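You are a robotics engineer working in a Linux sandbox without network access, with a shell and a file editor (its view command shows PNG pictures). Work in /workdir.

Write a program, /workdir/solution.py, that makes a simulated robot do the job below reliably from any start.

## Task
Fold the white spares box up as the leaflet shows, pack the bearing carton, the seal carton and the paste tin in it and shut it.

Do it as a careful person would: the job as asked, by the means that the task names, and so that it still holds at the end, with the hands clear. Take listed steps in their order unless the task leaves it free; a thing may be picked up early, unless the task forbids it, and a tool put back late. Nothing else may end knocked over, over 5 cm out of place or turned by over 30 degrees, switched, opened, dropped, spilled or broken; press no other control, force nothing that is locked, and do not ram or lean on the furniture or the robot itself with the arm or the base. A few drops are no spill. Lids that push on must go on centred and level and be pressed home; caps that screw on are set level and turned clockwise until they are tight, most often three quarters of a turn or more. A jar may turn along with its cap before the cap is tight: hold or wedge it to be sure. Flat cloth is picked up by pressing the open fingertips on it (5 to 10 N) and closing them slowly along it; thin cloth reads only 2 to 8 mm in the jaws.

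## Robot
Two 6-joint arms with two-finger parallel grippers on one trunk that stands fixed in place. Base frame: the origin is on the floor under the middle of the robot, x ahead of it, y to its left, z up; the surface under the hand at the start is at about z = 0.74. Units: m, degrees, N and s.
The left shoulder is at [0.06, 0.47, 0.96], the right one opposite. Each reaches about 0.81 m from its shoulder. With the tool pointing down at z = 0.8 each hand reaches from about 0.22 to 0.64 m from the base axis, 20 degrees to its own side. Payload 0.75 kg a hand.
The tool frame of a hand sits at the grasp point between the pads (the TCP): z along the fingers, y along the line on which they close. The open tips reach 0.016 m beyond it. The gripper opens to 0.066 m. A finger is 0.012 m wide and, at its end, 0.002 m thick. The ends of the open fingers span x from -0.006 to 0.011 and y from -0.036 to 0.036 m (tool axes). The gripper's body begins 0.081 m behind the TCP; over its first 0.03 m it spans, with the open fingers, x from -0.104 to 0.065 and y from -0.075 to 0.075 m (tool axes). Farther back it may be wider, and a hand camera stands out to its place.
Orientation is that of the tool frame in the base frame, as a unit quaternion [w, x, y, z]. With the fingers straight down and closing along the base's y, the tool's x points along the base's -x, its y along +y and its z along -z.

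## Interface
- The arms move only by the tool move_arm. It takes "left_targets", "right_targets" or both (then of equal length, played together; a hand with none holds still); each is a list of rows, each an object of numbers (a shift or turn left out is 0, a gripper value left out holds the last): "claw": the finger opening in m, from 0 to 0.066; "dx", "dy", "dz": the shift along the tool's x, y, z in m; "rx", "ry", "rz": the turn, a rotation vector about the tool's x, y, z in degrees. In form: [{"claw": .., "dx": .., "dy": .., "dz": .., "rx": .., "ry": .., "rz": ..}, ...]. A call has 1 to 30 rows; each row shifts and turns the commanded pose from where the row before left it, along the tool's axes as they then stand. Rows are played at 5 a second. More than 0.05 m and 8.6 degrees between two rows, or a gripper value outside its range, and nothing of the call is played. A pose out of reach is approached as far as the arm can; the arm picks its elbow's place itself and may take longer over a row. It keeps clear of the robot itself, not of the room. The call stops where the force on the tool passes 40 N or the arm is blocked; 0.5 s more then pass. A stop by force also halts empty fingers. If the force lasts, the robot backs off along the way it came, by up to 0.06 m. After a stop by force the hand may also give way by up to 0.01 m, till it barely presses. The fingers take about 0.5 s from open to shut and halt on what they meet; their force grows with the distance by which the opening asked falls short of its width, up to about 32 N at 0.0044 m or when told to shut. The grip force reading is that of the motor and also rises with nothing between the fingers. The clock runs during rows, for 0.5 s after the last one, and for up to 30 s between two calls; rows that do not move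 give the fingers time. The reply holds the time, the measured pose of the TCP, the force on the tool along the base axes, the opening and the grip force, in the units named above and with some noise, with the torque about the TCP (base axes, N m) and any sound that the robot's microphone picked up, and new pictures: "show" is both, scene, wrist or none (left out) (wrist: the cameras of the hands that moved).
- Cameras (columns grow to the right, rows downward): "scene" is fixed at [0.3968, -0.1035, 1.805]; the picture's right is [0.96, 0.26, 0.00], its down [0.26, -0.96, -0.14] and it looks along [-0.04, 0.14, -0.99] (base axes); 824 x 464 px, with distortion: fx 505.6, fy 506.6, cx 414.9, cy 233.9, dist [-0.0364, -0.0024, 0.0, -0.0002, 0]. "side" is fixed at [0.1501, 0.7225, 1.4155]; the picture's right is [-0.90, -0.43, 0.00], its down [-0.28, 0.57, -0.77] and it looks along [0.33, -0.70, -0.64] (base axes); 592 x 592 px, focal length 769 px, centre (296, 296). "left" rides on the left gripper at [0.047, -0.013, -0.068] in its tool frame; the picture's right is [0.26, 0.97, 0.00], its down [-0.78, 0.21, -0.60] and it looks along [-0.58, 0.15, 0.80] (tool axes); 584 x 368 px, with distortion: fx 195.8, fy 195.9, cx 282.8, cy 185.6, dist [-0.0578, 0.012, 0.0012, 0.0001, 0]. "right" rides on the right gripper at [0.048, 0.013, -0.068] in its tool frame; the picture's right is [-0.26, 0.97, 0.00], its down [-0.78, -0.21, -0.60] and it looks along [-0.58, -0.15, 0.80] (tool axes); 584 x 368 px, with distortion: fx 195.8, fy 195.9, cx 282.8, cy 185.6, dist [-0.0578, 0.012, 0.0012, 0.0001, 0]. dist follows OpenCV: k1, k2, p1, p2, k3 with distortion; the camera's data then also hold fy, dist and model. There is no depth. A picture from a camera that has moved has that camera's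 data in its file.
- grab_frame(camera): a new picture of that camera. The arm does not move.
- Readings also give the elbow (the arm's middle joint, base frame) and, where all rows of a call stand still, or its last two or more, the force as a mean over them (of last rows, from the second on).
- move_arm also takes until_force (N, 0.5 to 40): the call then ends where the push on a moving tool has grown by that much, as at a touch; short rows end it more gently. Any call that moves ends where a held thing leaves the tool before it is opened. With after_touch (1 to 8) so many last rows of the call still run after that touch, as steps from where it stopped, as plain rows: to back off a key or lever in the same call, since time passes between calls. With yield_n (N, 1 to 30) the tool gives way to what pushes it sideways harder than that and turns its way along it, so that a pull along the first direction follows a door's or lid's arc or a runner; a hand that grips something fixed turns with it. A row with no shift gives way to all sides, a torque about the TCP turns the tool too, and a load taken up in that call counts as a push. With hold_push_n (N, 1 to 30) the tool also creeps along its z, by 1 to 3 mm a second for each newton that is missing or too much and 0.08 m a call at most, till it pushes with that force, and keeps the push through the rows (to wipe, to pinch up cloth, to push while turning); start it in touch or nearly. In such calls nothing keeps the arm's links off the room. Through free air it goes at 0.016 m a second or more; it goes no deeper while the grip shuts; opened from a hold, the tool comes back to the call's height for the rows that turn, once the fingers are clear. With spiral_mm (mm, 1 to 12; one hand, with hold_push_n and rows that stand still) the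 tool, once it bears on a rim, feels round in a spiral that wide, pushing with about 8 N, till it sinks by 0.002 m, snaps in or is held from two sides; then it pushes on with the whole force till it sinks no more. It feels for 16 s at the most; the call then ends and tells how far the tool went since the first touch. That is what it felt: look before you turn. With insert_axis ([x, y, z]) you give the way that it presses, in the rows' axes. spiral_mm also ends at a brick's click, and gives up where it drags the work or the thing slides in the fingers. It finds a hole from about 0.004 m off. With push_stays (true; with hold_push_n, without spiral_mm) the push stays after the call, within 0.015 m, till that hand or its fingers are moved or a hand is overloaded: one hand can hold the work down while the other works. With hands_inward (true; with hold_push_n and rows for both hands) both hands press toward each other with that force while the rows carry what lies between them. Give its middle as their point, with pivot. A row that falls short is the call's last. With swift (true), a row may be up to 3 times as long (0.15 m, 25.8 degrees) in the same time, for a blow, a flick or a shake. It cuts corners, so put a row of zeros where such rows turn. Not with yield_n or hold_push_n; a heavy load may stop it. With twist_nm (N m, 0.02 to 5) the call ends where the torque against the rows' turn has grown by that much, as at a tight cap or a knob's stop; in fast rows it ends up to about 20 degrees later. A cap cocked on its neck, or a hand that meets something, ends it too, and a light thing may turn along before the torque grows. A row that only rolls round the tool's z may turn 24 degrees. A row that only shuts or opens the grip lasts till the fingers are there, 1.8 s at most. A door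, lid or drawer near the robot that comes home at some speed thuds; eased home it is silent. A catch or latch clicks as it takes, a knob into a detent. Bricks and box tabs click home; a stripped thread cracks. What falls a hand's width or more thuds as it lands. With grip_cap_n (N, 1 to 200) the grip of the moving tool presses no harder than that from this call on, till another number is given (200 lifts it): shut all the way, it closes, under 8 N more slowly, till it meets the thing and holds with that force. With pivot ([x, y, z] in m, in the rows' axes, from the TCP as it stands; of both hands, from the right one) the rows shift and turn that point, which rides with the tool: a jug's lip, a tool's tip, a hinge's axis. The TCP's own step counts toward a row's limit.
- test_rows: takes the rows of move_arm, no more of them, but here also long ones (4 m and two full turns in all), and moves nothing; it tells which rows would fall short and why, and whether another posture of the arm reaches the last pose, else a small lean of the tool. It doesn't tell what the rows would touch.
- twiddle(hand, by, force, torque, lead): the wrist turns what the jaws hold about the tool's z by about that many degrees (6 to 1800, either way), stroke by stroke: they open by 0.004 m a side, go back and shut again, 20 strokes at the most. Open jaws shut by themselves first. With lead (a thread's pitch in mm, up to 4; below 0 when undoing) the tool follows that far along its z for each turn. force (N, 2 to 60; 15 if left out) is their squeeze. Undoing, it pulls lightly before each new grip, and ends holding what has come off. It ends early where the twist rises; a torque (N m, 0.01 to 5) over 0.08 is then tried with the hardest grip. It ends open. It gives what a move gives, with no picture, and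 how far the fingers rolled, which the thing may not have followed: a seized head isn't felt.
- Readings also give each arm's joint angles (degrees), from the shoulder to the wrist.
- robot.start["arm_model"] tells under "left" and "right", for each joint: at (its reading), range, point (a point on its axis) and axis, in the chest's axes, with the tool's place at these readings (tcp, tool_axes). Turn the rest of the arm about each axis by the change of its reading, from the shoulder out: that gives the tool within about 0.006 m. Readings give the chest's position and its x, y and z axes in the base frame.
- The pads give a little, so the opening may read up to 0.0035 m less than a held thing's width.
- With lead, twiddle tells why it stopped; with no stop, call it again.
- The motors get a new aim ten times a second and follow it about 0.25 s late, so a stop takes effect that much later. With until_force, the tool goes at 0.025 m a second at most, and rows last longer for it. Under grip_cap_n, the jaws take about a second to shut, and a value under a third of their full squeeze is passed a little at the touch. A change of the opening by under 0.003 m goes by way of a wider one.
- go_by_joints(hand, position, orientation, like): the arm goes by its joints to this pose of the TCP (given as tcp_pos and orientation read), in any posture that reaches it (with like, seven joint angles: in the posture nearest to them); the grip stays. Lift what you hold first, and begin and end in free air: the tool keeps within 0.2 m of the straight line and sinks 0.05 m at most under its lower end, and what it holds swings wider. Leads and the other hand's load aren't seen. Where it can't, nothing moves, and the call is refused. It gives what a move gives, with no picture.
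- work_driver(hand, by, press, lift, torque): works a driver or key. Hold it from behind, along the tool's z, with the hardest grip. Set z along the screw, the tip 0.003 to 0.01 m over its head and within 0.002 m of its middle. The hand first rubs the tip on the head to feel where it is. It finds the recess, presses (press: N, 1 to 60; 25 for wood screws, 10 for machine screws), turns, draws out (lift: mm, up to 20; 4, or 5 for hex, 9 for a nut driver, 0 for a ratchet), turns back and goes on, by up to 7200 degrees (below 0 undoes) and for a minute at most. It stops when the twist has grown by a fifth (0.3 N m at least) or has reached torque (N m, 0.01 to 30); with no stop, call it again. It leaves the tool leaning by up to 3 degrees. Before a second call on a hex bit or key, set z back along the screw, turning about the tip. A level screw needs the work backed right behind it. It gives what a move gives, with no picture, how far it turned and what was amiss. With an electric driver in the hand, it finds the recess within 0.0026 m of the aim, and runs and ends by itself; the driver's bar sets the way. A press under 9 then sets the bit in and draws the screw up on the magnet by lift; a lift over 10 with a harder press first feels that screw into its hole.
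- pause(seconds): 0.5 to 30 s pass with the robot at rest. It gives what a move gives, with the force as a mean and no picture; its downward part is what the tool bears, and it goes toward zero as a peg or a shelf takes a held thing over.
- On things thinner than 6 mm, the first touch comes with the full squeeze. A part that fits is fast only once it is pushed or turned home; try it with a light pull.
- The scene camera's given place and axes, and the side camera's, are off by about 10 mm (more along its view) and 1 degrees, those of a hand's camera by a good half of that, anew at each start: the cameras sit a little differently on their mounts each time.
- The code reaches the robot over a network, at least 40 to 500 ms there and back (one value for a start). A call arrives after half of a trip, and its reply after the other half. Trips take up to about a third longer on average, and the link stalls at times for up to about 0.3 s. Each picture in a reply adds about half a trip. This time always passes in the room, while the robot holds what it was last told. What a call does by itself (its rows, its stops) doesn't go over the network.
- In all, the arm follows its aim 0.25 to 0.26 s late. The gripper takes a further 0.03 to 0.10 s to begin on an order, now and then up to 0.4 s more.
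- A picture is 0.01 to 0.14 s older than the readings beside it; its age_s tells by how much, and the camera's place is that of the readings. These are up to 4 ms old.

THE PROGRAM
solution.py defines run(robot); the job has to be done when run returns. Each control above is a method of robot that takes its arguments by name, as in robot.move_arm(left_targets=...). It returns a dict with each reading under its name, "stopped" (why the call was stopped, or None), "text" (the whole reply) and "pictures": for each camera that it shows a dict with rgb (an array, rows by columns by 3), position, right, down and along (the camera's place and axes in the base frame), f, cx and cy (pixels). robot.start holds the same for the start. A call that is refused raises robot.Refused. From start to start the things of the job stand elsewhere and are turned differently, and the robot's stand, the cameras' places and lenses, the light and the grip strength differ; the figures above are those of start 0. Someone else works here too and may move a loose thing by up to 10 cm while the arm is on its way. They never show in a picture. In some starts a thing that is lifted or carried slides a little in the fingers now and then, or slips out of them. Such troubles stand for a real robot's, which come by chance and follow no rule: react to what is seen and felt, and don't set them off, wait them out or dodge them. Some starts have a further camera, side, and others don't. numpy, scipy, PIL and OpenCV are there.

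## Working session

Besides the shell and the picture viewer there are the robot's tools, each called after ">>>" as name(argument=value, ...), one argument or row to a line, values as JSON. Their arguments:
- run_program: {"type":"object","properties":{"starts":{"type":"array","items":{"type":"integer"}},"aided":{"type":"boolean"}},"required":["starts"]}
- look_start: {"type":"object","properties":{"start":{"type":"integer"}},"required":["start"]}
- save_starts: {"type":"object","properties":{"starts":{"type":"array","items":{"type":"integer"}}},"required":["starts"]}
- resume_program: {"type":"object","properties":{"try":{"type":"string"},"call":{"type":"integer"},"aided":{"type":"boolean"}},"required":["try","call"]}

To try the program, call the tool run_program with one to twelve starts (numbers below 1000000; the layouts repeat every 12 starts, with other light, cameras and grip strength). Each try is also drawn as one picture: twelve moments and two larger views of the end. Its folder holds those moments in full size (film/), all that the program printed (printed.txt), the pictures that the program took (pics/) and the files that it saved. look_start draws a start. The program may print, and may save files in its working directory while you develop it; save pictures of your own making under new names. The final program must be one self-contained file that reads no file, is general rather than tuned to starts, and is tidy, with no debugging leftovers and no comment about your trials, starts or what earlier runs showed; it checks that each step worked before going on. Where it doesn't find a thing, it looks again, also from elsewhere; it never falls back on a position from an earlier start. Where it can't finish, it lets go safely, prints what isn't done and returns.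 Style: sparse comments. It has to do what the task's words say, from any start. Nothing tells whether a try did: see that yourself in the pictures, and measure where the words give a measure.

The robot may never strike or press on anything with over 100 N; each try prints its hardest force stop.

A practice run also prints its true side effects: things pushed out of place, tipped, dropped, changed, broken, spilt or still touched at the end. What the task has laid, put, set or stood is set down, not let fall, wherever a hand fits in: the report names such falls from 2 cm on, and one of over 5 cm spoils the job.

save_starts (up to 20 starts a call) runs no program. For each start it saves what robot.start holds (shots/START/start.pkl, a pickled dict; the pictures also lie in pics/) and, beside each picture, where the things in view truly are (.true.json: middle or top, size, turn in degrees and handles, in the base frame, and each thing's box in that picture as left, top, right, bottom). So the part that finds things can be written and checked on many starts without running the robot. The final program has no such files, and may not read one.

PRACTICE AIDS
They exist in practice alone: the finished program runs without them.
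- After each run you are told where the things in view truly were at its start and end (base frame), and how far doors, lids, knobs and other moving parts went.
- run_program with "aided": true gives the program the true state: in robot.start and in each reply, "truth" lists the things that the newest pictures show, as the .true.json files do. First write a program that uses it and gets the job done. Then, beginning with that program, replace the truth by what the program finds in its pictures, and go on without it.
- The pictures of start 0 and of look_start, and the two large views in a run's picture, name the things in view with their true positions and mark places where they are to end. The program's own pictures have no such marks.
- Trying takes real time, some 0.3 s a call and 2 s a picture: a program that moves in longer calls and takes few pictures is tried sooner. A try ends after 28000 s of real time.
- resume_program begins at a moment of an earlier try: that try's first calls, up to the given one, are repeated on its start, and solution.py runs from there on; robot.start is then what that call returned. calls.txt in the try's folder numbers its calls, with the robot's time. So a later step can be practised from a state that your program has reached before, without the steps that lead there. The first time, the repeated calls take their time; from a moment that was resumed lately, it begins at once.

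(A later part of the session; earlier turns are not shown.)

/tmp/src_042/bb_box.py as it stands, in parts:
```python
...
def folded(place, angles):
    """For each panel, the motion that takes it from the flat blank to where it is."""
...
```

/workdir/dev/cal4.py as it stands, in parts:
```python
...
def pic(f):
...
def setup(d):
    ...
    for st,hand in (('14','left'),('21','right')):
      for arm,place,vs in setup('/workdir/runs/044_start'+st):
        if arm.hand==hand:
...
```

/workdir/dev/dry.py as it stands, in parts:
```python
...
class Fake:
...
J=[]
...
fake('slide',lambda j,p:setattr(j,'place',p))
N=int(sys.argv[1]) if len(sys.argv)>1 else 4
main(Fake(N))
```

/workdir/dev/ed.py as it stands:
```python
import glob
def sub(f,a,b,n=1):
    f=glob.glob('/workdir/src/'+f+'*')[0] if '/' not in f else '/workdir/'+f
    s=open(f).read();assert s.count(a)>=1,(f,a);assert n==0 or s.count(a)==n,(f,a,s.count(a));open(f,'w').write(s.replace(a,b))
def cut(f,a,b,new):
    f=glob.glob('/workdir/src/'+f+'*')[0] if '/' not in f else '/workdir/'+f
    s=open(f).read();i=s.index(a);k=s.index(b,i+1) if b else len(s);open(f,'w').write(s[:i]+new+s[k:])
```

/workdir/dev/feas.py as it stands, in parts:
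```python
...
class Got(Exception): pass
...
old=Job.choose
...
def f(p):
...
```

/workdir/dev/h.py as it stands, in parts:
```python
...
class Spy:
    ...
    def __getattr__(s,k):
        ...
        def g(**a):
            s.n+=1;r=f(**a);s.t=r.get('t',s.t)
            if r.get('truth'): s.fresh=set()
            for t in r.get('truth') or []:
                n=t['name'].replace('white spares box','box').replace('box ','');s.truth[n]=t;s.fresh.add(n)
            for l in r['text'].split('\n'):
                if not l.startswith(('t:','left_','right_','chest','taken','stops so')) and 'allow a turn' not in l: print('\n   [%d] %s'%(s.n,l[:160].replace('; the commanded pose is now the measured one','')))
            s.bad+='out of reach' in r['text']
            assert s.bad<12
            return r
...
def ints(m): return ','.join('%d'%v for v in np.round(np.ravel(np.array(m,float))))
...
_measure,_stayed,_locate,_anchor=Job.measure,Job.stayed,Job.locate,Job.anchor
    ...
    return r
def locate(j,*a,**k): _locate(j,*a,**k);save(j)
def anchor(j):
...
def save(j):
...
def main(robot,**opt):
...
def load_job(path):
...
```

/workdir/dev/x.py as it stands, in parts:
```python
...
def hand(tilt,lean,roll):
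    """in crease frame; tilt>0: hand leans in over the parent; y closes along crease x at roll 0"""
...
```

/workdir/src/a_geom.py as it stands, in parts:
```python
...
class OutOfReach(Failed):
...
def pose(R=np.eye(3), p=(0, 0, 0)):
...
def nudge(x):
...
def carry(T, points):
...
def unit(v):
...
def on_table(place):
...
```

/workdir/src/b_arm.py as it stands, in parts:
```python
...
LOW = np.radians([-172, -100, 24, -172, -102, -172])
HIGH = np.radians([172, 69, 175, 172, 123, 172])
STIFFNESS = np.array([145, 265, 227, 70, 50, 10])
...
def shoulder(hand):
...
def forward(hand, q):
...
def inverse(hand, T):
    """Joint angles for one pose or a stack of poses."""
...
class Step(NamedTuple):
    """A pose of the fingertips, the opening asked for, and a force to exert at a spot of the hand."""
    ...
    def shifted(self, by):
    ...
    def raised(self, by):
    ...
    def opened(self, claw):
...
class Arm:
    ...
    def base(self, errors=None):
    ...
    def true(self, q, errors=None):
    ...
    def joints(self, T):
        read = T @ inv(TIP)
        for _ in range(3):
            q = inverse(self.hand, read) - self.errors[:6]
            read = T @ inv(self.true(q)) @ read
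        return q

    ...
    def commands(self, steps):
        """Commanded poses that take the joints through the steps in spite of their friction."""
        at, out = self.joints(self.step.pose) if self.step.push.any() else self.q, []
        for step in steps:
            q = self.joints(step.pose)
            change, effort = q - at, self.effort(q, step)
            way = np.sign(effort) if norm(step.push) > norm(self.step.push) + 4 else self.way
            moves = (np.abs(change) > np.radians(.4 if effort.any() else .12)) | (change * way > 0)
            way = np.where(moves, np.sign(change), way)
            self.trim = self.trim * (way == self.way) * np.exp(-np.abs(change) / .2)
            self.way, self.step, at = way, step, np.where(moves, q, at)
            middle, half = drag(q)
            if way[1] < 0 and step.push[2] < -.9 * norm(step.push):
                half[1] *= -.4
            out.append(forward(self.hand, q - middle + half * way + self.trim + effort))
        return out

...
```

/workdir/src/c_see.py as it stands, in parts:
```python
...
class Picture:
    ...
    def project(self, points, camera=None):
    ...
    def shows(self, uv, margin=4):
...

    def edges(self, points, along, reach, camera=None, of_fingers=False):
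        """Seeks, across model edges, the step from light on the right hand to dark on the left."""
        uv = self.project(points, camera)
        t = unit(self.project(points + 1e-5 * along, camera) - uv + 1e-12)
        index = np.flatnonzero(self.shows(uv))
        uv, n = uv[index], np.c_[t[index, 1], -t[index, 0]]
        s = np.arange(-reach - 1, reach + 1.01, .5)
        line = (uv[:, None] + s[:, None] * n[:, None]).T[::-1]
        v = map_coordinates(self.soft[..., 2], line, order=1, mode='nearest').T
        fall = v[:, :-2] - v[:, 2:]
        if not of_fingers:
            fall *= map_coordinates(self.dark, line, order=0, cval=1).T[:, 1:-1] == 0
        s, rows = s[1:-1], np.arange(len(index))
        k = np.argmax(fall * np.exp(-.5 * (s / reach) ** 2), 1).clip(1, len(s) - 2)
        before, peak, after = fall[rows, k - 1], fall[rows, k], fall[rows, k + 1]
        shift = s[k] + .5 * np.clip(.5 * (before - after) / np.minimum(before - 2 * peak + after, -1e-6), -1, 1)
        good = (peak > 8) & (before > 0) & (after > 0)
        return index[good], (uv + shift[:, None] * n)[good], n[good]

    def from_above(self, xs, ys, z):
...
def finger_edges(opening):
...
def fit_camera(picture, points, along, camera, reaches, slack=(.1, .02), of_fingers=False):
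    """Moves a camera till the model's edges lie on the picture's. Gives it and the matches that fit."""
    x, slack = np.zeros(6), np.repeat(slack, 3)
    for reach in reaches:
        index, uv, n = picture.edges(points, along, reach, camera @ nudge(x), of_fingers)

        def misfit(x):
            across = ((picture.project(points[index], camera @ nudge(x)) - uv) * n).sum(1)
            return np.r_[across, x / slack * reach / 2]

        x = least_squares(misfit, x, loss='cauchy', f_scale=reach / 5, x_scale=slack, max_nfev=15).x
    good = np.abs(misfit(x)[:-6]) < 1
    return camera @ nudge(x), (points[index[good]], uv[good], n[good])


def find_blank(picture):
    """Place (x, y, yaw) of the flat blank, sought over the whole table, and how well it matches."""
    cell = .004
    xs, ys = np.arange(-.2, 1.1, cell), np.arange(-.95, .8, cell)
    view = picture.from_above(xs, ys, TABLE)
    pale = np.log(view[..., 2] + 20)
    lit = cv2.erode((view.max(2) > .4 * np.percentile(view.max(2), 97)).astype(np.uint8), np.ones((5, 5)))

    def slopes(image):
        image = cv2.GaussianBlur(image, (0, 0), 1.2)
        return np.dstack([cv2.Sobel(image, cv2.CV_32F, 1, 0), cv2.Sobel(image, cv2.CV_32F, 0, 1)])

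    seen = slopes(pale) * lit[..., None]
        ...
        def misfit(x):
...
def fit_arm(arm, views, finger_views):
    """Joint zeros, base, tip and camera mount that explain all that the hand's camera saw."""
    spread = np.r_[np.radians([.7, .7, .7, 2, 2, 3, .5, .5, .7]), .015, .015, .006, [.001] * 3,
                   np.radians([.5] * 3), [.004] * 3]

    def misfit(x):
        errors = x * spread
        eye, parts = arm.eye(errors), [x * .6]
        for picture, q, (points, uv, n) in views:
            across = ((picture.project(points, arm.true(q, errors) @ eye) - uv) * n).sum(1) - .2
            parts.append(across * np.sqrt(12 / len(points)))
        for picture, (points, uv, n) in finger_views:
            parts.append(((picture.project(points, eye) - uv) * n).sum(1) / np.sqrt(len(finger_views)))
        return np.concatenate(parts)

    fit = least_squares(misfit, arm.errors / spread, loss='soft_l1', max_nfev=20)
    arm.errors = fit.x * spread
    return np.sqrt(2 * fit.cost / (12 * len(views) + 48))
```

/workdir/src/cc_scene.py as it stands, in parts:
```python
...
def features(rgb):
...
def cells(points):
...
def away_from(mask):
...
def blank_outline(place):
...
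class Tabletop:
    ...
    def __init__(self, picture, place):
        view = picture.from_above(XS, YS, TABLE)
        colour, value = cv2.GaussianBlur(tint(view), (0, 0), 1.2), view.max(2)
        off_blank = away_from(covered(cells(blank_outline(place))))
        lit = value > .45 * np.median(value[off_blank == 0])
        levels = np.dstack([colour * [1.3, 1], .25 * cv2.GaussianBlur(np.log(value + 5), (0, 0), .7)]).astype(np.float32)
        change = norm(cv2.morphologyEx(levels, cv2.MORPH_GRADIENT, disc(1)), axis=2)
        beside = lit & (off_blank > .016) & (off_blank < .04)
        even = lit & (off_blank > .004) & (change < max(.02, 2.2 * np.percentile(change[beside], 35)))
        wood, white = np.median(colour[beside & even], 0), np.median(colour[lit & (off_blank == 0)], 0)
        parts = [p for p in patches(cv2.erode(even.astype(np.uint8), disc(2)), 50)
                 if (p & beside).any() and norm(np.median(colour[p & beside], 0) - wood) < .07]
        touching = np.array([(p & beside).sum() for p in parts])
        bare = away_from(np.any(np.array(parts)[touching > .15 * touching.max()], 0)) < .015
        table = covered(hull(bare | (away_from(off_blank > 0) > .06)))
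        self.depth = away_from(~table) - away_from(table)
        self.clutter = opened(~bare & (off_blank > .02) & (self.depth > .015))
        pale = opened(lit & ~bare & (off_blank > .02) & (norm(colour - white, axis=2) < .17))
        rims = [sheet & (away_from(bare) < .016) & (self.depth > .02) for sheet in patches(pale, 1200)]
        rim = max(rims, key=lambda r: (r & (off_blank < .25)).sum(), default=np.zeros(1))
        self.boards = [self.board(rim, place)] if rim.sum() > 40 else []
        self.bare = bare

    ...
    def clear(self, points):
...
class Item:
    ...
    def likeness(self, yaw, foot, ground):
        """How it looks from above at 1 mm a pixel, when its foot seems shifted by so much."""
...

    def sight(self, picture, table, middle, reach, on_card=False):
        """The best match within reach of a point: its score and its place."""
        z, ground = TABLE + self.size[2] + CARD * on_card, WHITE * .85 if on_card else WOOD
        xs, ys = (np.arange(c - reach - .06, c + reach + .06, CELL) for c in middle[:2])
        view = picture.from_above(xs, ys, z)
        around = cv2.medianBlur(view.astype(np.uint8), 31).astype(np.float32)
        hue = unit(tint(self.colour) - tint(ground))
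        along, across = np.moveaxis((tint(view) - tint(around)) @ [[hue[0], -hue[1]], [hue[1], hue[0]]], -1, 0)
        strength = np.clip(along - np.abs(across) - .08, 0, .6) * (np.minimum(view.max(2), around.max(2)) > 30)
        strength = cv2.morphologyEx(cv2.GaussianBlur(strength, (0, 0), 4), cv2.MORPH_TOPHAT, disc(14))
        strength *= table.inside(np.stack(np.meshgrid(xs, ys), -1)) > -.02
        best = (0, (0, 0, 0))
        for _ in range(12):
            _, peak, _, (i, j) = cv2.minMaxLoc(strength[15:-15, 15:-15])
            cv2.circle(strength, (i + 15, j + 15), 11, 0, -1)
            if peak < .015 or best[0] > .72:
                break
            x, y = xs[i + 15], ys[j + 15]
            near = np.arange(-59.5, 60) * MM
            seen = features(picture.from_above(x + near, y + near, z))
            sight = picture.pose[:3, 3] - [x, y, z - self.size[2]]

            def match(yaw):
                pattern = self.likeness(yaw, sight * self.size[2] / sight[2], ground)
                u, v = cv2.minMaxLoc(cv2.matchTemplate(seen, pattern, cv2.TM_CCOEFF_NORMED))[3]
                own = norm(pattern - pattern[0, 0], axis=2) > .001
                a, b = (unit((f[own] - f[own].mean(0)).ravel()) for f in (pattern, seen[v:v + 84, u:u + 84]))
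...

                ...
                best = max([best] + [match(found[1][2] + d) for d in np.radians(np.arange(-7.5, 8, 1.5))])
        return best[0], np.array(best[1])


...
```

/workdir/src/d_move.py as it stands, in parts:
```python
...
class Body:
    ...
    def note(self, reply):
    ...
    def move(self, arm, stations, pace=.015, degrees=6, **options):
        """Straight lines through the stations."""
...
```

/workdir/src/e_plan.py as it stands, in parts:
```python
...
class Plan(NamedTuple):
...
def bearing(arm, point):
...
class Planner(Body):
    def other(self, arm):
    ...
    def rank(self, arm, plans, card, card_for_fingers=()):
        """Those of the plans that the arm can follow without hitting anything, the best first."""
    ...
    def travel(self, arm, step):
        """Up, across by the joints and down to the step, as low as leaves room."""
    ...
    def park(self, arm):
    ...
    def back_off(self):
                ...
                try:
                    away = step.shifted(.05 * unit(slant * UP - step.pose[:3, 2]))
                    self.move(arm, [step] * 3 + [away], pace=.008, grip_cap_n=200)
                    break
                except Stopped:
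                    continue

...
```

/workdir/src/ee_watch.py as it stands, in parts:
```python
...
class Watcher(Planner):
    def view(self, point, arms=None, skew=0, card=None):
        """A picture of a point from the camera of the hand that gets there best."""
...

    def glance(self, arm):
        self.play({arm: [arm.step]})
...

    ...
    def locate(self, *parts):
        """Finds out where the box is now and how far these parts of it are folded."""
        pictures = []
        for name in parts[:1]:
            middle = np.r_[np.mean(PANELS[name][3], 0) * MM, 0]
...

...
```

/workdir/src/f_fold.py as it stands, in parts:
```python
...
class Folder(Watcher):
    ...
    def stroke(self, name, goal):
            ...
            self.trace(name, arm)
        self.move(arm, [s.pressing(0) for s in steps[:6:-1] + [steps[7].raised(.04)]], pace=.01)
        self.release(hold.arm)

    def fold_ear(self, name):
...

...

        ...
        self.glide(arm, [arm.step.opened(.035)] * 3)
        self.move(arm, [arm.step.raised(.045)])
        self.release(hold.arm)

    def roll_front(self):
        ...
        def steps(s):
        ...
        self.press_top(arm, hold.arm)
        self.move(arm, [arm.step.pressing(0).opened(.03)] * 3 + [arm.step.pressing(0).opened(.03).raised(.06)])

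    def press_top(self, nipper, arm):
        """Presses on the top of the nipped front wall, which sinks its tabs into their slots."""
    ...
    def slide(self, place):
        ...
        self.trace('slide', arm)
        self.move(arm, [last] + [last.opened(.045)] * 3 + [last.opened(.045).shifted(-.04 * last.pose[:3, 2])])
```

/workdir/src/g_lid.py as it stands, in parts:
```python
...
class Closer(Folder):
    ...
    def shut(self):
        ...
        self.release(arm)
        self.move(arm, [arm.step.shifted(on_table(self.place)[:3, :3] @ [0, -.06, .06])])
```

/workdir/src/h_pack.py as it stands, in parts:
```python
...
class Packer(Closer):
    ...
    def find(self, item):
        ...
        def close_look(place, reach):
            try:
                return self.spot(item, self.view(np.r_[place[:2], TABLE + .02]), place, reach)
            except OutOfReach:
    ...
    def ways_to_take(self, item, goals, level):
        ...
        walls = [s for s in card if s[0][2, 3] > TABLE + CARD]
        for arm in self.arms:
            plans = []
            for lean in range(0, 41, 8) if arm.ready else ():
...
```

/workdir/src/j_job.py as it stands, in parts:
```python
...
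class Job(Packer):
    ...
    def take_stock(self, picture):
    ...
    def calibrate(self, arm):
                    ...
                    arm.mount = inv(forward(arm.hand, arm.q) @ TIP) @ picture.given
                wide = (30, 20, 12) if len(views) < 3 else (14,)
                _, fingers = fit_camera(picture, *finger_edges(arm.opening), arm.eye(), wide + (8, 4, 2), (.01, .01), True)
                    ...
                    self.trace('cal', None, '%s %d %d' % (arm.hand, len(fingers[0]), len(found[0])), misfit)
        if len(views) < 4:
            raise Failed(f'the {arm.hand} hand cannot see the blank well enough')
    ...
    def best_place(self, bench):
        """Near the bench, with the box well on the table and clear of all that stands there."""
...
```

View /workdir/my/a.png

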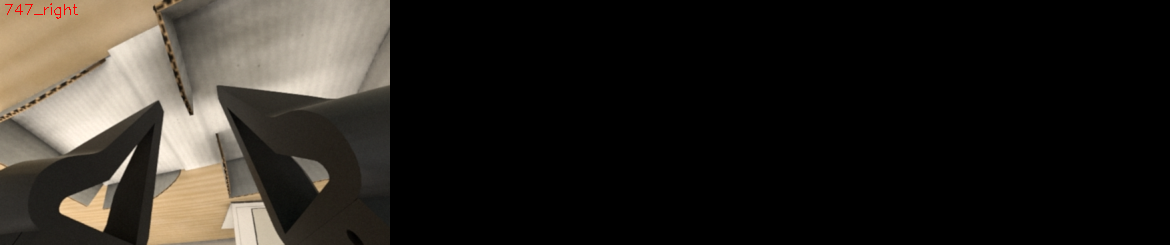

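```bash
cd /workdir && dev/py - <<'EOF'
from ed import *
sub('b_a',"read = T @ inv(TIP)\n        for _ in range(3):\n            q = inverse(self.hand, read) - self.errors[:6]\n            read = T @ inv(self.true(q)) @ read",
 "read = inv(self.base()) @ T @ inv(TIP)\n        for _ in range(4):\n            q = inverse(self.hand, read) - self.errors[:6]\n            read = forward(self.hand, q + self.errors[:6]) @ inv(self.true(q)) @ T")
sub('b_a',"[172, 69, 175,","[172, 68, 156,")
sub('b_a',"            q = self.joints(step.pose)\n","            q = np.clip(self.joints(step.pose), LOW - .02, HIGH + .02)\n")
cut('ee_',"    def view(","    def glance",'''    def view(self, point, across=np.zeros(3), far=.19):
        """A picture of a point from the hand that gets there best, if possible at right angles to `across`."""
        found, card = [], self.card()
        for arm in (a for a in self.arms if a.ready):
            plans, eye = [], arm.eye()[:3, 3]
            ray = unit([.016, 0, 0] - eye)
            for lean, skew, roll, more in product(range(0, 41, 10), (-40, 0, 40), (0, -90, 90), (0, .04, .09)):
                R = aim(bearing(arm, point) + skew, lean, roll)
                step = Step(pose(R, point - R @ (eye + (far + more) * ray)), WIDE)
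                plans.append(Plan(.3 * lean + .03 * (abs(skew) + abs(roll)) + 250 * more + 50 * (R @ ray @ across) ** 2
                                  + 6 * arm.at_rest + 20 * norm(point - shoulder(arm.hand)), [step]))
            found += self.rank(arm, plans, card, [(T, half + .025) for T, half in card])[:1]
        if not found:
            raise OutOfReach('no hand camera can get near enough')
        plan = min(found, key=lambda p: p.cost)
        self.park(self.other(plan.arm))
        self.travel(plan.arm, plan.steps[0])
        return self.glance(plan.arm)

''')
cut('ee_',"        pictures = []\n","        for arm in self.arms:\n            self.park",'''        name, pictures = (*parts, 'floor')[0], []
        T = folded(self.place, self.angles)[name]
        try:
            pictures.append(self.view(carry(T, np.r_[np.mean(PANELS[name][3], 0) * MM, 0]), T[:3, 2] * bool(parts), .19 if parts else .24))
        except OutOfReach:
            pass
''')
sub('f_',"""                   pace=.008, grip_cap_n=200)
""","""                   pace=.008, grip_cap_n=200)
        self.angles[name] = min(90, 2 * rest + 10)
""")
sub('f_',"""[steps[7].raised(.04)]], pace=.01)
""","""[steps[7].raised(.04)]], pace=.01)
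        self.angles[name] = 86
""")
sub('f_',"""        self.move(arm, [arm.step.raised(.045)])
""","""        self.move(arm, [arm.step.raised(.045)])
        self.angles[name] = .56 * goal
""")
sub('f_',""".opened(.03).raised(.06)])
""",""".opened(.03).raised(.06)])
        self.angles.update(dict(front=89.5, top=85, inner=94) if self.clicks else dict(front=55, top=30, inner=65))
""")
sub('f_',""".shifted(-.04 * last.pose[:3, 2])])
""",""".shifted(-.04 * last.pose[:3, 2])])
        self.place = place
""")
sub('g_',"[0, -.06, .06])])\n","[0, -.06, .06])])\n        self.angles.update(back=89, lid=92, tuck=88)\n")
sub('h_p',"self.view(np.r_[place[:2], TABLE + .02])","self.view(np.r_[place[:2], TABLE + .02], far=.17 + reach)")
sub('c_s',"""    good = np.abs(misfit(x)[:-6]) < 1
    return camera @ nudge(x), (points[index[good]], uv[good], n[good])
""","""    good = np.abs(misfit(x)[:-6]) < 1
    return camera @ nudge(x), (points[index[good]], uv[good], n[good])


def seek_camera(picture, points, along, camera):
    \"\"\"As fit_camera, from several starts, till most of the edges in view match.\"\"\"
    best = (0, None)
    for x, y in sorted(product((0, -.022, .022, -.044, .044), repeat=2), key=norm)[:21]:
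        for reaches in ((14, 8, 5, 3, 2), (30, 20, 12, 8, 5, 3, 2)):
            fitted, found = fit_camera(picture, points, along, pose(p=[x, y, 0]) @ camera, reaches)
            share = len(found[0]) / (picture.clear(picture.project(points, fitted)).sum() + 25)
            best = max(best, (share, found), key=lambda b: b[0])
            if share > .68:
                return best
    return best
""")
sub('c_s',"    def edges(self","""    def clear(self, uv):
        return self.shows(uv) & (map_coordinates(self.dark, uv.T[::-1], order=0, cval=1).T == 0)

    def edges(self""")
cut('j_',"                wide = (30","        if len(views) < 4",'''                learn(arm, picture, points, along, views, finger_views)
                self.trace('cal', None, '%s%d' % (arm.hand[0], len(views)), arm.__dict__.get('misfit', 0))
''')
sub('c_s',"""    arm.errors = fit.x * spread
    return np.sqrt(2 * fit.cost / (12 * len(views) + 48))
""","""    arm.errors = fit.x * spread
    return [norm(part) / np.sqrt(12) for part in np.split(fit.fun[21:], np.cumsum([len(v[2][0]) for v in views]))[:-1]]


def learn(arm, picture, points, along, views, finger_views):
    _, fingers = fit_camera(picture, *finger_edges(arm.opening), arm.eye(), (20, 12, 8, 4, 2), (.01, .01), True)
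    if len(fingers[0]) > 40:
        finger_views.append((picture, fingers))
    share, found = seek_camera(picture, points, along, arm.tip @ arm.eye())
    if share > .45:
        views.append((picture, arm.q, found))
        misfits = fit_arm(arm, views, finger_views)
        if max(misfits) > 1:
            del views[np.argmax(misfits)]
            fit_arm(arm, views, finger_views)
        return share, misfits
    return share, [0]
""")
sub('dev/h.py',"            if r.get('truth'): s.fresh=set()\n","            if r.get('truth') and not s.keep: s.fresh=set()\n")
sub('dev/h.py',"s.bad=0\n","s.bad=0;s.keep=False\n")
sub('dev/h.py',"def locate(j,*a,**k): _locate(j,*a,**k);save(j)","def locate(j,*a,**k): j.robot.fresh=set();j.robot.keep=True;_locate(j,*a,**k);j.robot.keep=False;save(j)")
EOF
cat > dev/cal5.py <<'EOF'
from cal4 import *
for d in sorted(glob.glob('/workdir/runs/'+sys.argv[1]+'*')):
  for arm,place,vs in setup(d):
    B=on_table(place);V,F=[],[];o='';t=time.process_time()
    for p,q in vs:
        arm.q=q;sh,m=learn(arm,p,carry(B,EDGE_POINTS),EDGE_ALONG@B[:3,:3].T,V,F);o+=' %.2f/%.1f'%(sh,max(m))
    if vs: print(d[-2:],arm.hand[0],len(V),len(F),o.replace('0.','.'),ints(arm.errors[9:12]*1e3),'%.0fs'%(time.process_time()-t))
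EOF
dev/py dev/cal5.py 044
```

```text
12 l 7 7  .90/.2 .75/.2 .83/.3 .91/.4 .84/.4 .88/.4 .92/.4 20,11,-4 2s
12 r 6 6  .88/.2 .63/.2 .85/.3 .81/.4 .85/.5 .90/.5 27,12,-2 5s
13 l 7 7  .90/.2 .74/.3 .82/.3 .89/.3 .86/.3 .88/.3 .93/.3 1,1,-2 1s
13 r 7 7  .90/.2 .76/.3 .85/.3 .88/.3 .81/.4 .85/.4 .89/.5 -7,1,-1 1s
14 l 7 7  .87/.2 .62/.2 .84/.2 .78/.3 .81/.3 .91/.3 .92/.4 36,-7,-3 4s
15 l 7 7  .87/.2 .81/.3 .81/.3 .86/.3 .84/.5 .90/.8 .88/.9 30,-29,-8 1s
15 r 7 7  .90/.2 .69/.2 .83/.3 .86/.3 .82/.4 .84/.4 .88/.4 24,-22,-2 1s
16 l 7 7  .89/.2 .77/.2 .83/.2 .88/.3 .85/.3 .88/.3 .91/.4 -29,-20,-3 1s
16 r 5 6  .87/.2 .73/.2 .79/.3 .69/2.0 .87/.4 .88/.4 -15,-17,-2 1s
17 l 7 7  .90/.2 .84/.2 .82/.3 .84/.3 .85/.3 .84/.3 .89/.4 -2,-19,-2 1s
17 r 7 7  .89/.2 .78/.2 .79/.3 .85/.3 .79/.3 .89/.3 .85/.4 16,-17,-2 1s
18 l 7 7  .90/.2 .76/.2 .83/.2 .86/.2 .84/.8 .89/.8 .92/.8 -2,-23,-3 1s
18 r 6 6  .89/.2 .75/.2 .79/.3 .79/.4 .89/.4 .83/.4 -5,-20,0 1s
19 l 7 7  .90/.3 .88/.3 .89/.3 .86/.3 .85/.3 .86/.3 .89/.4 -23,-1,-2 1s
19 r 6 5  .88/.2 .68/.2 .76/.3 .71/.3 .89/.4 .83/.4 -13,1,-1 4s
20 r 5 4  .89/.2 .74/.2 .82/.2 .88/.3 .88/.4 9,20,-1 1s
21 l 6 6  .89/.2 .77/.2 .81/.2 .84/.3 .86/.3 .93/.3 18,-8,-3 1s
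21 r 6 6  .89/.2 .68/.2 .80/.3 .71/.3 .83/.4 .86/.4 24,-7,0 3s
22 l 7 7  .90/.2 .80/.2 .85/.2 .83/.2 .83/.3 .87/.3 .88/.3 3,-25,-3 1s
22 r 7 7  .88/.2 .77/.2 .79/.3 .83/.3 .81/.3 .87/.4 .84/.5 17,-18,0 1s
23 r 7 6  .89/.3 .65/.3 .90/.3 .88/.5 .80/.7 .86/.7 .90/.8 -8,33,-1 4s
```

```bash
cd /workdir && dev/py - <<'EOF'
from ed import *
sub('c_s',"if max(misfits) > 1:","if max(misfits) > .7 and len(views) > 1:")
sub('c_s',"share > .68","share > .73")
sub('c_s',"        return share, misfits\n    return share, [0]\n","")
sub('j_',"                self.trace('cal', None, '%s%d' % (arm.hand[0], len(views)), arm.__dict__.get('misfit', 0))\n","        self.trace('cal', None, '%s %d' % (arm.hand[0], len(views)), len(finger_views))\n")
sub('dev/dry.py',"N=int(sys.argv[1]) if len(sys.argv)>1 else 4\n","""N=int(sys.argv[1].split('start')[1].split('/')[0]);j0=load_job(sys.argv[1])
def begin(robot):
    j=Job(Spy(robot));j.__dict__.update(j0.__dict__);J[:]=[j];j.note(robot.start);return j
h.begin=begin
""")
sub('dev/dry.py',"main(Fake(N))","main(Fake(N%12))")
EOF
for i in 12 13 15 17 19 21 22 20 23; do (dev/py dev/dry.py 044_start$i > /tmp/dry$i.txt 2>&1 &) ; [ $((i%2)) = 1 ] && sleep 45; done; sleep 60;  for i in 12 13 15 17 19 21 22; do echo "== $i"; grep -E 'slide|TROUBLE|carton|tin|DONE|FAIL|CRASH|LIMIT' /tmp/dry$i.txt | sed 's/: =>.*//' | cut -c1-90 | tr '\n' ';'; done
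```

```text
== 12
18 TROUBLE a side is flat (no arm can get at the side-) 0.00 ; => 366,-27,-1 ;26 slide R -60,0,-1 410,-35,3;59 slide R 0,0,1 382,-25,3;176 slide R 0,0,-1 415,-35,3;308 paste tin L 336,237,0 417,-71,283 24;334 seal carton L 560,342,207 374,-18,183 8;362 bearing carton L 415,275,332 446,-11,93 24;DONE n=492 t=1034 real=25 cpu=25 Sn95 Sf95 Efn93 Eff93 Ebn93 Ebf93 F90 T90 I90 B90 L90 Wn9;== 13
0 side+ R -60,30,1 8 26,56,34: LIMIT right [ 27.3  71.   41.1  26.5  64.1 106.6];36 slide R 0,0,1 362,-25,0;153 slide R 0,0,1 415,-35,3;285 paste tin L 626,233,0 417,-71,303 24;311 seal carton L 525,230,266 374,-18,183 8;339 bearing carton L 396,258,320 451,-11,183 24;DONE n=470 t=986 real=24 cpu=24 Sn95 Sf95 Efn93 Eff93 Ebn93 Ebf93 F90 T90 I90 B90 L90 Wn95;== 15
18 slide R 0,0,1 400,-35,9;51 slide R 0,0,1 382,-35,6;169 seal carton L 464,205,176 448,282,176 0;191 slide R 0,0,-1 415,-35,3;323 paste tin L 321,278,0 417,-71,263 24;349 seal carton L 448,282,176 379,-18,183 8;377 bearing carton L 558,274,119 451,-6,183 24;DONE n=512 t=1079 real=25 cpu=25 Sn95 Sf95 Efn93 Eff93 Ebn93 Ebf93 F90 T90 I90 B90 L90 Wn9;== 17
18 slide R 0,0,1 410,-35,3;53 slide R 0,0,1 382,-25,3;170 slide R 0,0,1 415,-35,3;300 paste tin L 498,269,0 417,-71,283 24;326 seal carton L 597,280,351 374,-18,3 16;354 bearing carton L 321,290,210 446,-11,273 24;DONE n=483 t=997 real=22 cpu=22 Sn95 Sf95 Efn93 Eff93 Ebn93 Ebf93 F90 T90 I90 B90 L90 Wn95;== 19
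18 slide R -30,0,1 410,-45,3;56 seal carton L 436,229,200 432,282,200 0;78 slide R 0,0,1 382,-25,3;193 slide R 0,0,-1 415,-35,3;325 paste tin L 527,246,0 417,-71,283 24;351 seal carton L 432,282,200 374,-18,183 16;379 bearing carton L 335,282,104 446,-11,273 24;DONE n=508 t=1040 real=24 cpu=25 Sn95 Sf95 Efn93 Eff93 Ebn93 Ebf93 F90 T90 I90 B90 L90 Wn9;== 21
18 slide R -60,0,-1 410,-35,3;51 slide R 0,0,-1 382,-25,3;170 slide R 0,0,-1 415,-35,3;300 paste tin L 474,362,0 417,-71,243 24;327 seal carton L 474,277,3 379,-18,3 8;355 bearing carton L 373,361,3 451,-11,183 24;DONE n=484 t=998 real=24 cpu=24 Sn95 Sf95 Efn93 Eff93 Ebn93 Ebf93 F90 T90 I90 B90 L90 Wn95;== 22
37 slide R 0,0,1 382,-25,3;152 slide R 0,0,1 415,-35,3;284 paste tin L 303,234,0 417,-71,283 24;310 seal carton L 341,306,6 374,-18,183 8;338 bearing carton L 524,233,11 446,-11,273 24;DONE n=466 t=973 real=25 cpu=24 Sn95 Sf95 Efn93 Eff93 Ebn93 Ebf93 F90 T90 I90 B90 L90 Wn95;
```

```bash
cd /workdir && sed -i "s/^fake('pinch'.*/fake('pinch',lambda j,n,*g:j.angles.update({n:{10:14,38:30,70:70}.get(j.angles[n],95)}))/" dev/dry.py; for i in 20 23; do echo "== $i"; grep -E 'slide|TROUBLE|carton|tin|DONE|FAIL|CRASH|LIMIT' /tmp/dry$i.txt | sed 's/: =>.*//' | cut -c1-90 | head -20| tr '\n' ';'; done
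cat > dev/tb.py <<'EOF'
from cal4 import *
ims=[]
for st in sys.argv[2:]:
    j=load_job(sys.argv[1]+'_start'+st);p=pic('/workdir/runs/%s_start%s/pics/003_scene.png'%(sys.argv[1],st.split('/')[0]));p.pose=j.scene_pose;tb=j.table
    v=p.from_above(XS,YS,TABLE).astype(np.uint8)[...,::-1].copy()
    v[tb.bare,0]//=3;v[abs(tb.depth)<.005]=(255,0,0);v[tb.clutter,2]=255
    for T,hf in tb.boards: cv2.line(v,*[tuple(map(int,cells(carry(T,[-hf[0],m*hf[1],-.16])))) for m in(1,-1)],(0,255,0),2)
    cv2.polylines(v,[np.int32(cells(blank_outline(j.best_place(FOR_FRONT))))],1,(255,0,255))
    ims.append(v[25:380,5:230].transpose(1,0,2)[::-1,::-1])
while len(ims)%3: ims.append(ims[0]*0)
cv2.imwrite('/workdir/my/a.png',cv2.resize(np.vstack([np.hstack(ims[k:k+3]) for k in range(0,len(ims),3)]),None,fx=1.25,fy=1.25))
EOF
dev/py dev/tb.py 044 13 20 23 15 19 21
```

```text
== 20
3 TROUBLE the bearing carton is in the way (no arm can take the bearing carton there) 0.00;13 TROUBLE the bearing carton is in the way (no arm can take the bearing carton there) 0.0;23 TROUBLE the bearing carton is in the way (no arm can take the bearing carton there) 0.0;33 TROUBLE the bearing carton is in the way (no arm can take the bearing carton there) 0.0;FAILED fold_sides: the bearing carton is in the way (no arm can take the bearing carton th;== 23
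3 bearing carton R 510,14,206 384,-582,236 32;49 slide R 0,0,1 420,-95,-12;82 TROUBLE an ear is not in (no arm can get at the front ear+) 0.00 ; => 420,-95,-12 ;88 slide R 0,0,1 402,-75,-9;103 front ear+ L -50,12,-1 120 40,-110,8,-60,0: LIMIT left [-39.4  56.9  13.6  -3.3 101.4 ;LIMIT left [-41.9  59.7  11.2  -3.5 100.4  46.9];LIMIT left [-44.4  61.5  11.2  -3.7  98.1  49.3];LIMIT left [-47.   63.2  11.2  -3.9  95.9  51.8];LIMIT left [-49.6  65.   11.2  -4.1  93.6  54.3];LIMIT left [-52.1  66.8  11.2  -4.3  91.3  56.8];LIMIT left [-54.7  68.6  11.2  -4.5  89.   59.3];LIMIT left [-57.3  70.5  11.2  -4.7  86.6  61.7];LIMIT left [-59.9  72.4  11.2  -4.9  84.2  64.2];LIMIT left [-62.5  74.3  11.2  -5.1  81.7  66.8];LIMIT left [-62.2  73.2  11.2  -5.2  81.   66.6];LIMIT left [-62.3  76.5  11.2  -4.7  80.3  66.6];LIMIT left [-62.3  77.4  11.2  -4.7  79.5  66.7];LIMIT left [-62.3  78.2  11.2  -4.7  78.6  66.7];LIMIT left [-62.4  79.1  11.2  -4.7  77.7  67.1];LIMIT left [-62.1  76.8  11.2  -4.6  77.2  67. ];
```

View /workdir/my/a.png

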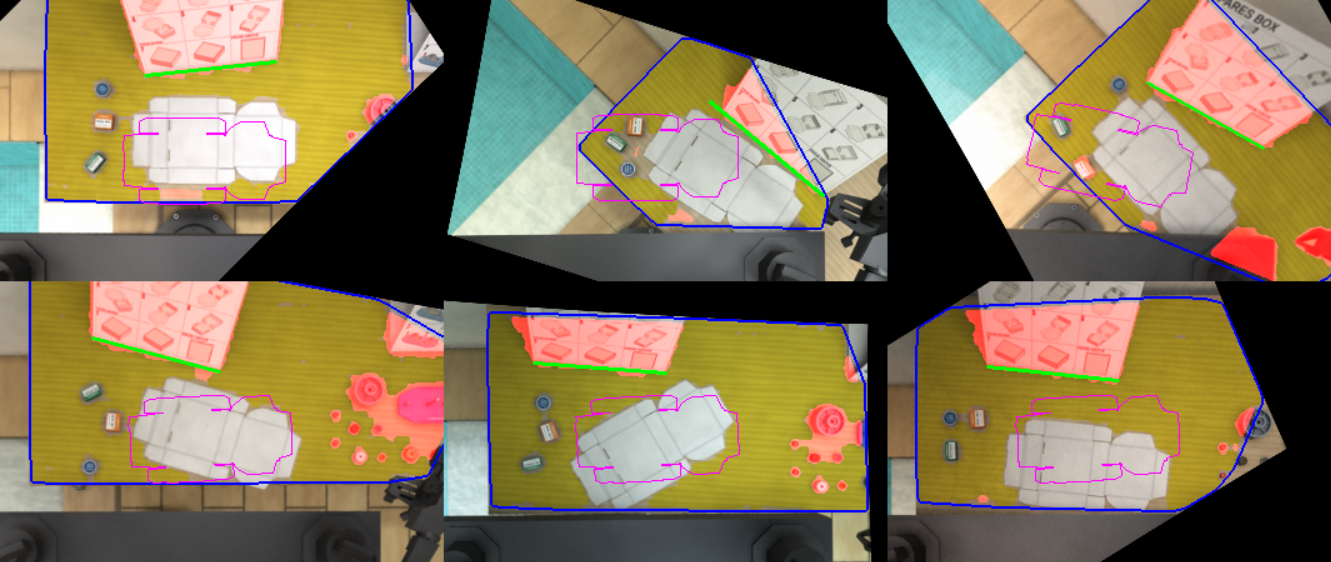

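```bash
cd /workdir && dev/py - <<'EOF'
from ed import *
sub('cc_',"""        self.clutter = opened(~bare & (off_blank > .02) & (self.depth > .015))
""","""        weights = cv2.GaussianBlur(np.dstack([levels, np.ones_like(value)]) * core[..., None], (0, 0), 12)
        plain = norm(levels - weights[..., :3] / (weights[..., 3:] + 1e-9), axis=2) < .06
        self.clutter = opened(~bare & ~plain & (off_blank > .02) & (self.depth > .015))
""")
sub('cc_',"""        bare = away_from(np.any(np.array(parts)[touching > .15 * touching.max()], 0)) < .015
""","""        core = np.any(np.array(parts)[touching > .15 * touching.max()], 0)
        bare = away_from(core) < .015
""")
sub('dev/tb.py',"p.pose=j.scene_pose;tb=j.table","p.pose=j.scene_pose;j.trace=lambda *a:print(a[2][:4],'%.2f'%a[3],end=' ');j.take_stock(p);tb=j.table")
EOF
dev/py dev/tb.py 044 13 20 23; dev/py - <<'EOF'
from cal4 import *
j=load_job('044_start23');p=pic('runs/044_start23/pics/003_scene.png');p.pose=j.scene_pose
a=cv2.imread('my/a.png');v=p.from_above(.378+np.arange(-70,70,.5)*MM,-.057+np.arange(-70,70,.5)*MM,TABLE+.018).astype(np.uint8)[...,::-1]
cv2.imwrite('my/a.png',np.hstack([a[:280],v]))
EOF
```

```text
bear 0.80 seal 0.91 past 0.91 bear 0.72 seal 0.91 past 0.88 bear 0.79 seal 0.59 past 0.92 
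```

View /workdir/my/a.png

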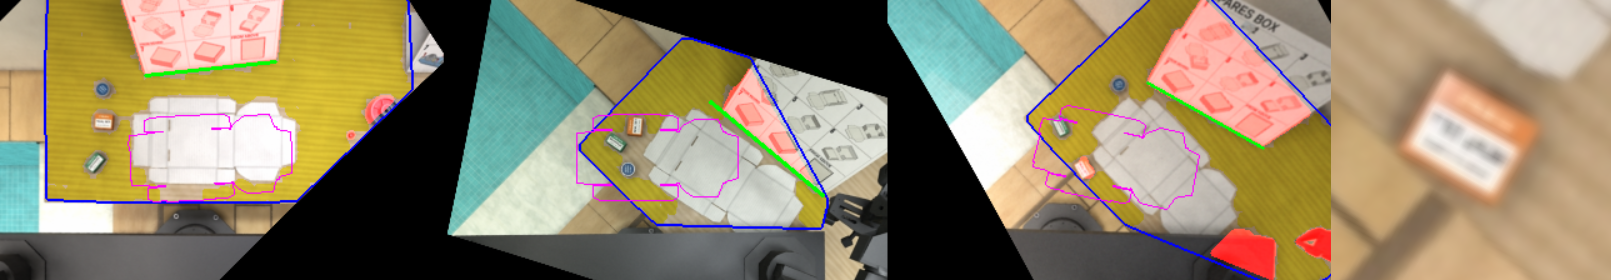

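```bash
cd /workdir && dev/py - <<'EOF'
from ed import *
cut('cc_',"            x, y = xs[i + 15], ys[j + 15]\n","        return best[0]",'''            found = self.match(picture, xs[i + 15], ys[j + 15], z, ground, np.radians(range(0, 360, 15)))
            if found[0] > best[0] - .15:
                x, y, yaw = found[1]
                best = max(best, self.match(picture, x, y, z, ground, yaw + np.radians(np.arange(-12, 12.1, 1.5))))
''')
sub('cc_',"    def sight(self",'''    def match(self, picture, x, y, z, ground, yaws):
        near = np.arange(-59.5, 60) * MM
        seen = features(picture.from_above(x + near, y + near, z))
        sight, found = picture.pose[:3, 3] - [x, y, z - self.size[2]], []
        for yaw in [0.] if self.is_round else yaws:
            pattern = self.likeness(yaw, sight * self.size[2] / sight[2], ground)
            u, v = cv2.minMaxLoc(cv2.matchTemplate(seen, pattern, cv2.TM_CCOEFF_NORMED))[3]
            own = norm(pattern - pattern[0, 0], axis=2) > .001
            a, b = (unit((f[own] - f[own].mean(0)).ravel() + 1e-9) for f in (pattern, seen[v:v + 84, u:u + 84]))
            found.append((a @ b, (x + (u - 18) * MM, y + (v - 18) * MM, yaw)))
        return max(found)

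    def sight(self''')
EOF
dev/py dev/tb.py 044 13 20 23 12 15 16 17 18 19 21 22; echo; dev/py dev/sc.py 'range(24,36)'; cat dev/feas.py
```

```text
bear 0.80 seal 0.91 past 0.91 bear 0.83 seal 0.91 past 0.88 bear 0.79 seal 0.73 past 0.92 bear 0.75 seal 0.90 past 0.87 bear 0.88 seal 0.91 past 0.91 bear 0.77 seal 0.91 past 0.92 bear 0.69 seal 0.91 past 0.90 bear 0.85 seal 0.90 past 0.90 bear 0.76 seal 0.81 past 0.90 bear 0.83 seal 0.93 past 0.92 bear 0.83 seal 0.91 past 0.91 
24  | 0.80(1,1,-1) | 0.89(1,3,-2) | 0.87(0,1,0)   25  | 0.81(2,-5,0) | 0.90(0,-5,0) | 0.93(-2,-6,0)
26  | 0.87(0,-2,0) | 0.91(-4,-1,0) | 0.90(0,-1,0)   27  | 0.87(-7,4,0) | 0.91(-6,1,0) | 0.90(-8,-2,0)
28  | 0.41(-4,-15,-5) | 0.55(-36,-521,-27) | 0.38(19,-884,0)   29  | 0.75(5,-1,1) | 0.89(2,-5,-1) | 0.88(2,-4,0)
30  | 0.57(3,-1,-2) | 0.91(1,-3,-1) | 0.91(3,-2,0)   31  | 0.88(1,1,-1) | 0.64(0,0,-2) | 0.43(2,0,0)
32  | 0.66(1,4,0) | 0.73(1,1,0) | 0.28(107,-397,0)   33  | 0.82(6,3,0) | 0.90(6,0,-1) | 0.89(9,2,0)
34  | 0.83(-1,-5,0) | 0.72(0,-6,1) | 0.91(1,-5,0)   35  | 0.76(1,-1,0) | 0.88(0,-1,0) | 0.91(0,-2,0)
import sys;sys.path.insert(0,'/workdir/dev')
from h import *
from multiprocessing import Pool
class Got(Exception): pass
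j=Job.__new__(Job);j.left,j.right=j.arms=Arm('left'),Arm('right');j.furniture=[];j.items={}
old=Job.choose
def ch(s,*a,**k):
    p,h=old(s,*a,**k);raise Got(p,h)
Job.choose=ch
S={'side+':88,'side-':88};E={**S,**{e+s:90 for e in('front ear','back ear') for s in'+-'}};F={**E,'front':90,'top':90,'inner':90};W={**F,'wing+':95,'wing-':95,'tuck':72}
e=lambda n:(n,{**S,**{k:30 for k in E if 'ear' in k}},lambda:j.fold_ear(n))
OPS=[('S+',{'side+':40},lambda:j.stroke('side+',165)),('S-',{'side-':40},lambda:j.stroke('side-',165)),e('front ear+'),e('front ear-'),e('back ear+'),e('back ear-'),('F',E,j.roll_front),
('W+',{**F,'wing+':60},lambda:j.pinch('wing+')),('W-',{**F,'wing-':60},lambda:j.pinch('wing-')),('L',W,j.lift_lid),('shut',{**W,'back':30,'lid':30},j.shut)]
def f(p):
    j.place=np.r_[p[:2],np.radians(p[2])];o=[]
    for n,a,op in OPS:
        j.angles=a
        try: op()
        except Got as g: pl,h=g.args;o.append('%s%-4d'%(pl.arm.hand[0],pl.cost+(h.cost if h else 0)+(169 if 'ear' in n else 40 if n[0]=='W' else 0)))
        except Failed: o.append('--   ')
    return '%5.2f %5.2f %3d  '%p+''.join(o)
print(' '*17+''.join('%-5s'%(n if len(n)<5 else n[0]+n[-1]) for n,*_ in OPS));t=time.time()
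for r in Pool(2).map(f,[(x,y,a) for a in eval(sys.argv[3]) for x in eval(sys.argv[1]) for y in eval(sys.argv[2])]): print(r)
print(time.time()-t)
```

```bash
cd /workdir && dev/py - <<'EOF'
from ed import *
sub('dev/feas.py',"j.furniture=[];j.items={}","j.items=[];j.wanted=None;j.table=type('T',(),dict(boards=[],inside=lambda s,p:[1]))();j.left.ready=j.right.ready=True")
sub('dev/feas.py',"    p,h=old(s,*a,**k);raise Got(p,h)","""    p,h=old(s,*a,**k)
    if a[0]=='front wall' and h and s.top:
        p.arm.q=p.arm.joints(p.steps[-1].pose);p.arm.opening=.0085;s.press_top(p.arm,h.arm)
    raise Got(p,h)
def tr(s,n,arm,d,*m): raise Got(Plan(d[0],[],arm=arm),None)
Job.trace=tr""")
sub('dev/feas.py',"('F',E,j.roll_front),","('F',E,j.roll_front),('top',E,j.roll_front),('cl',W,j.clamp),")
sub('dev/feas.py',"j.angles=a\n","j.angles=a;j.top=n=='top'\n")
EOF
python3 dev/feas.py '(.38,.41,.44)' '(-.06,-.09,-.15,-.19)' '(-10,-25)'
```

```text
                 S+   S-   f+   f-   b+   b-   F    top  cl   W+   W-   L    shut 
 0.38 -0.06 -10  r15  l10  l81  l20  r15  r20  l51  r-70 l0   r5   r0   r0   r4   
 0.38 -0.09 -10  r12  l11  --   l23  r15  r20  l62  r-70 l0   r5   r0   r1   r3   
 0.38 -0.15 -10  r15  l21  --   l62  r17  r22  --   --   l12  r6   r1   r0   r1   
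 0.38 -0.19 -10  r19  l39  --   --   r21  r23  --   --   l36  r10  r2   r0   r0   
 0.41 -0.06 -10  r10  l10  --   l20  r15  r20  l59  r-70 l0   r5   r0   r0   r1   
 0.41 -0.09 -10  r10  l15  --   l29  r15  r20  l61  --   l4   r5   r0   r0   r0   
 0.41 -0.15 -10  r16  l29  --   --   r17  r22  --   --   l20  r5   r0   r0   r0   
 0.41 -0.19 -10  r21  l46  --   --   r26  r27  --   --   l52  r9   r0   r0   r0   
 0.44 -0.06 -10  r11  l15  --   l28  r18  r20  l58  --   l3   r5   r0   r0   r0   
 0.44 -0.09 -10  r13  l18  --   l42  r17  r22  l70  --   l6   r5   r0   r0   r0   
 0.44 -0.15 -10  r17  l36  --   --   r22  r23  --   --   l30  r5   r0   r0   r0   
 0.44 -0.19 -10  r26  l56  --   --   r33  r34  --   --   --   r9   r0   r0   r0   
 0.38 -0.06 -25  r14  l13  --   l20  r14  r20  l44  --   l0   r0   r40  --   --   
 0.38 -0.09 -25  r12  l14  --   l23  r16  r20  l46  --   l4   r3   r40  --   --   
 0.38 -0.15 -25  r16  l29  --   l60  r19  r23  l81  --   l15  r5   r40  r15  --   
 0.38 -0.19 -25  r20  l45  --   --   r29  r31  --   --   l34  r5   r40  r10  --   
 0.41 -0.06 -25  r12  l13  --   l20  r15  r20  l45  --   l4   r0   r0   r26  --   
 0.41 -0.09 -25  r12  l20  --   l36  r17  r23  l58  --   l6   r2   r0   r15  --   
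 0.41 -0.15 -25  r16  l33  --   --   r24  r26  --   --   l22  r5   r2   r10  --   
 0.41 -0.19 -25  r22  l70  --   --   r37  r37  --   --   l46  r5   r4   r7   --   
 0.44 -0.06 -25  r12  l18  --   l30  r17  r24  l55  --   l4   r0   r0   r8   --   
 0.44 -0.09 -25  r12  l24  --   l44  r19  r21  l74  --   l12  r1   r0   r6   --   
 0.44 -0.15 -25  r19  l45  --   --   r31  r36  --   --   l32  r5   r0   r9   r20  
 0.44 -0.19 -25  r29  --   --   --   r59  r59  --   --   --   r5   r0   r5   r15  
76.70691132545471
```

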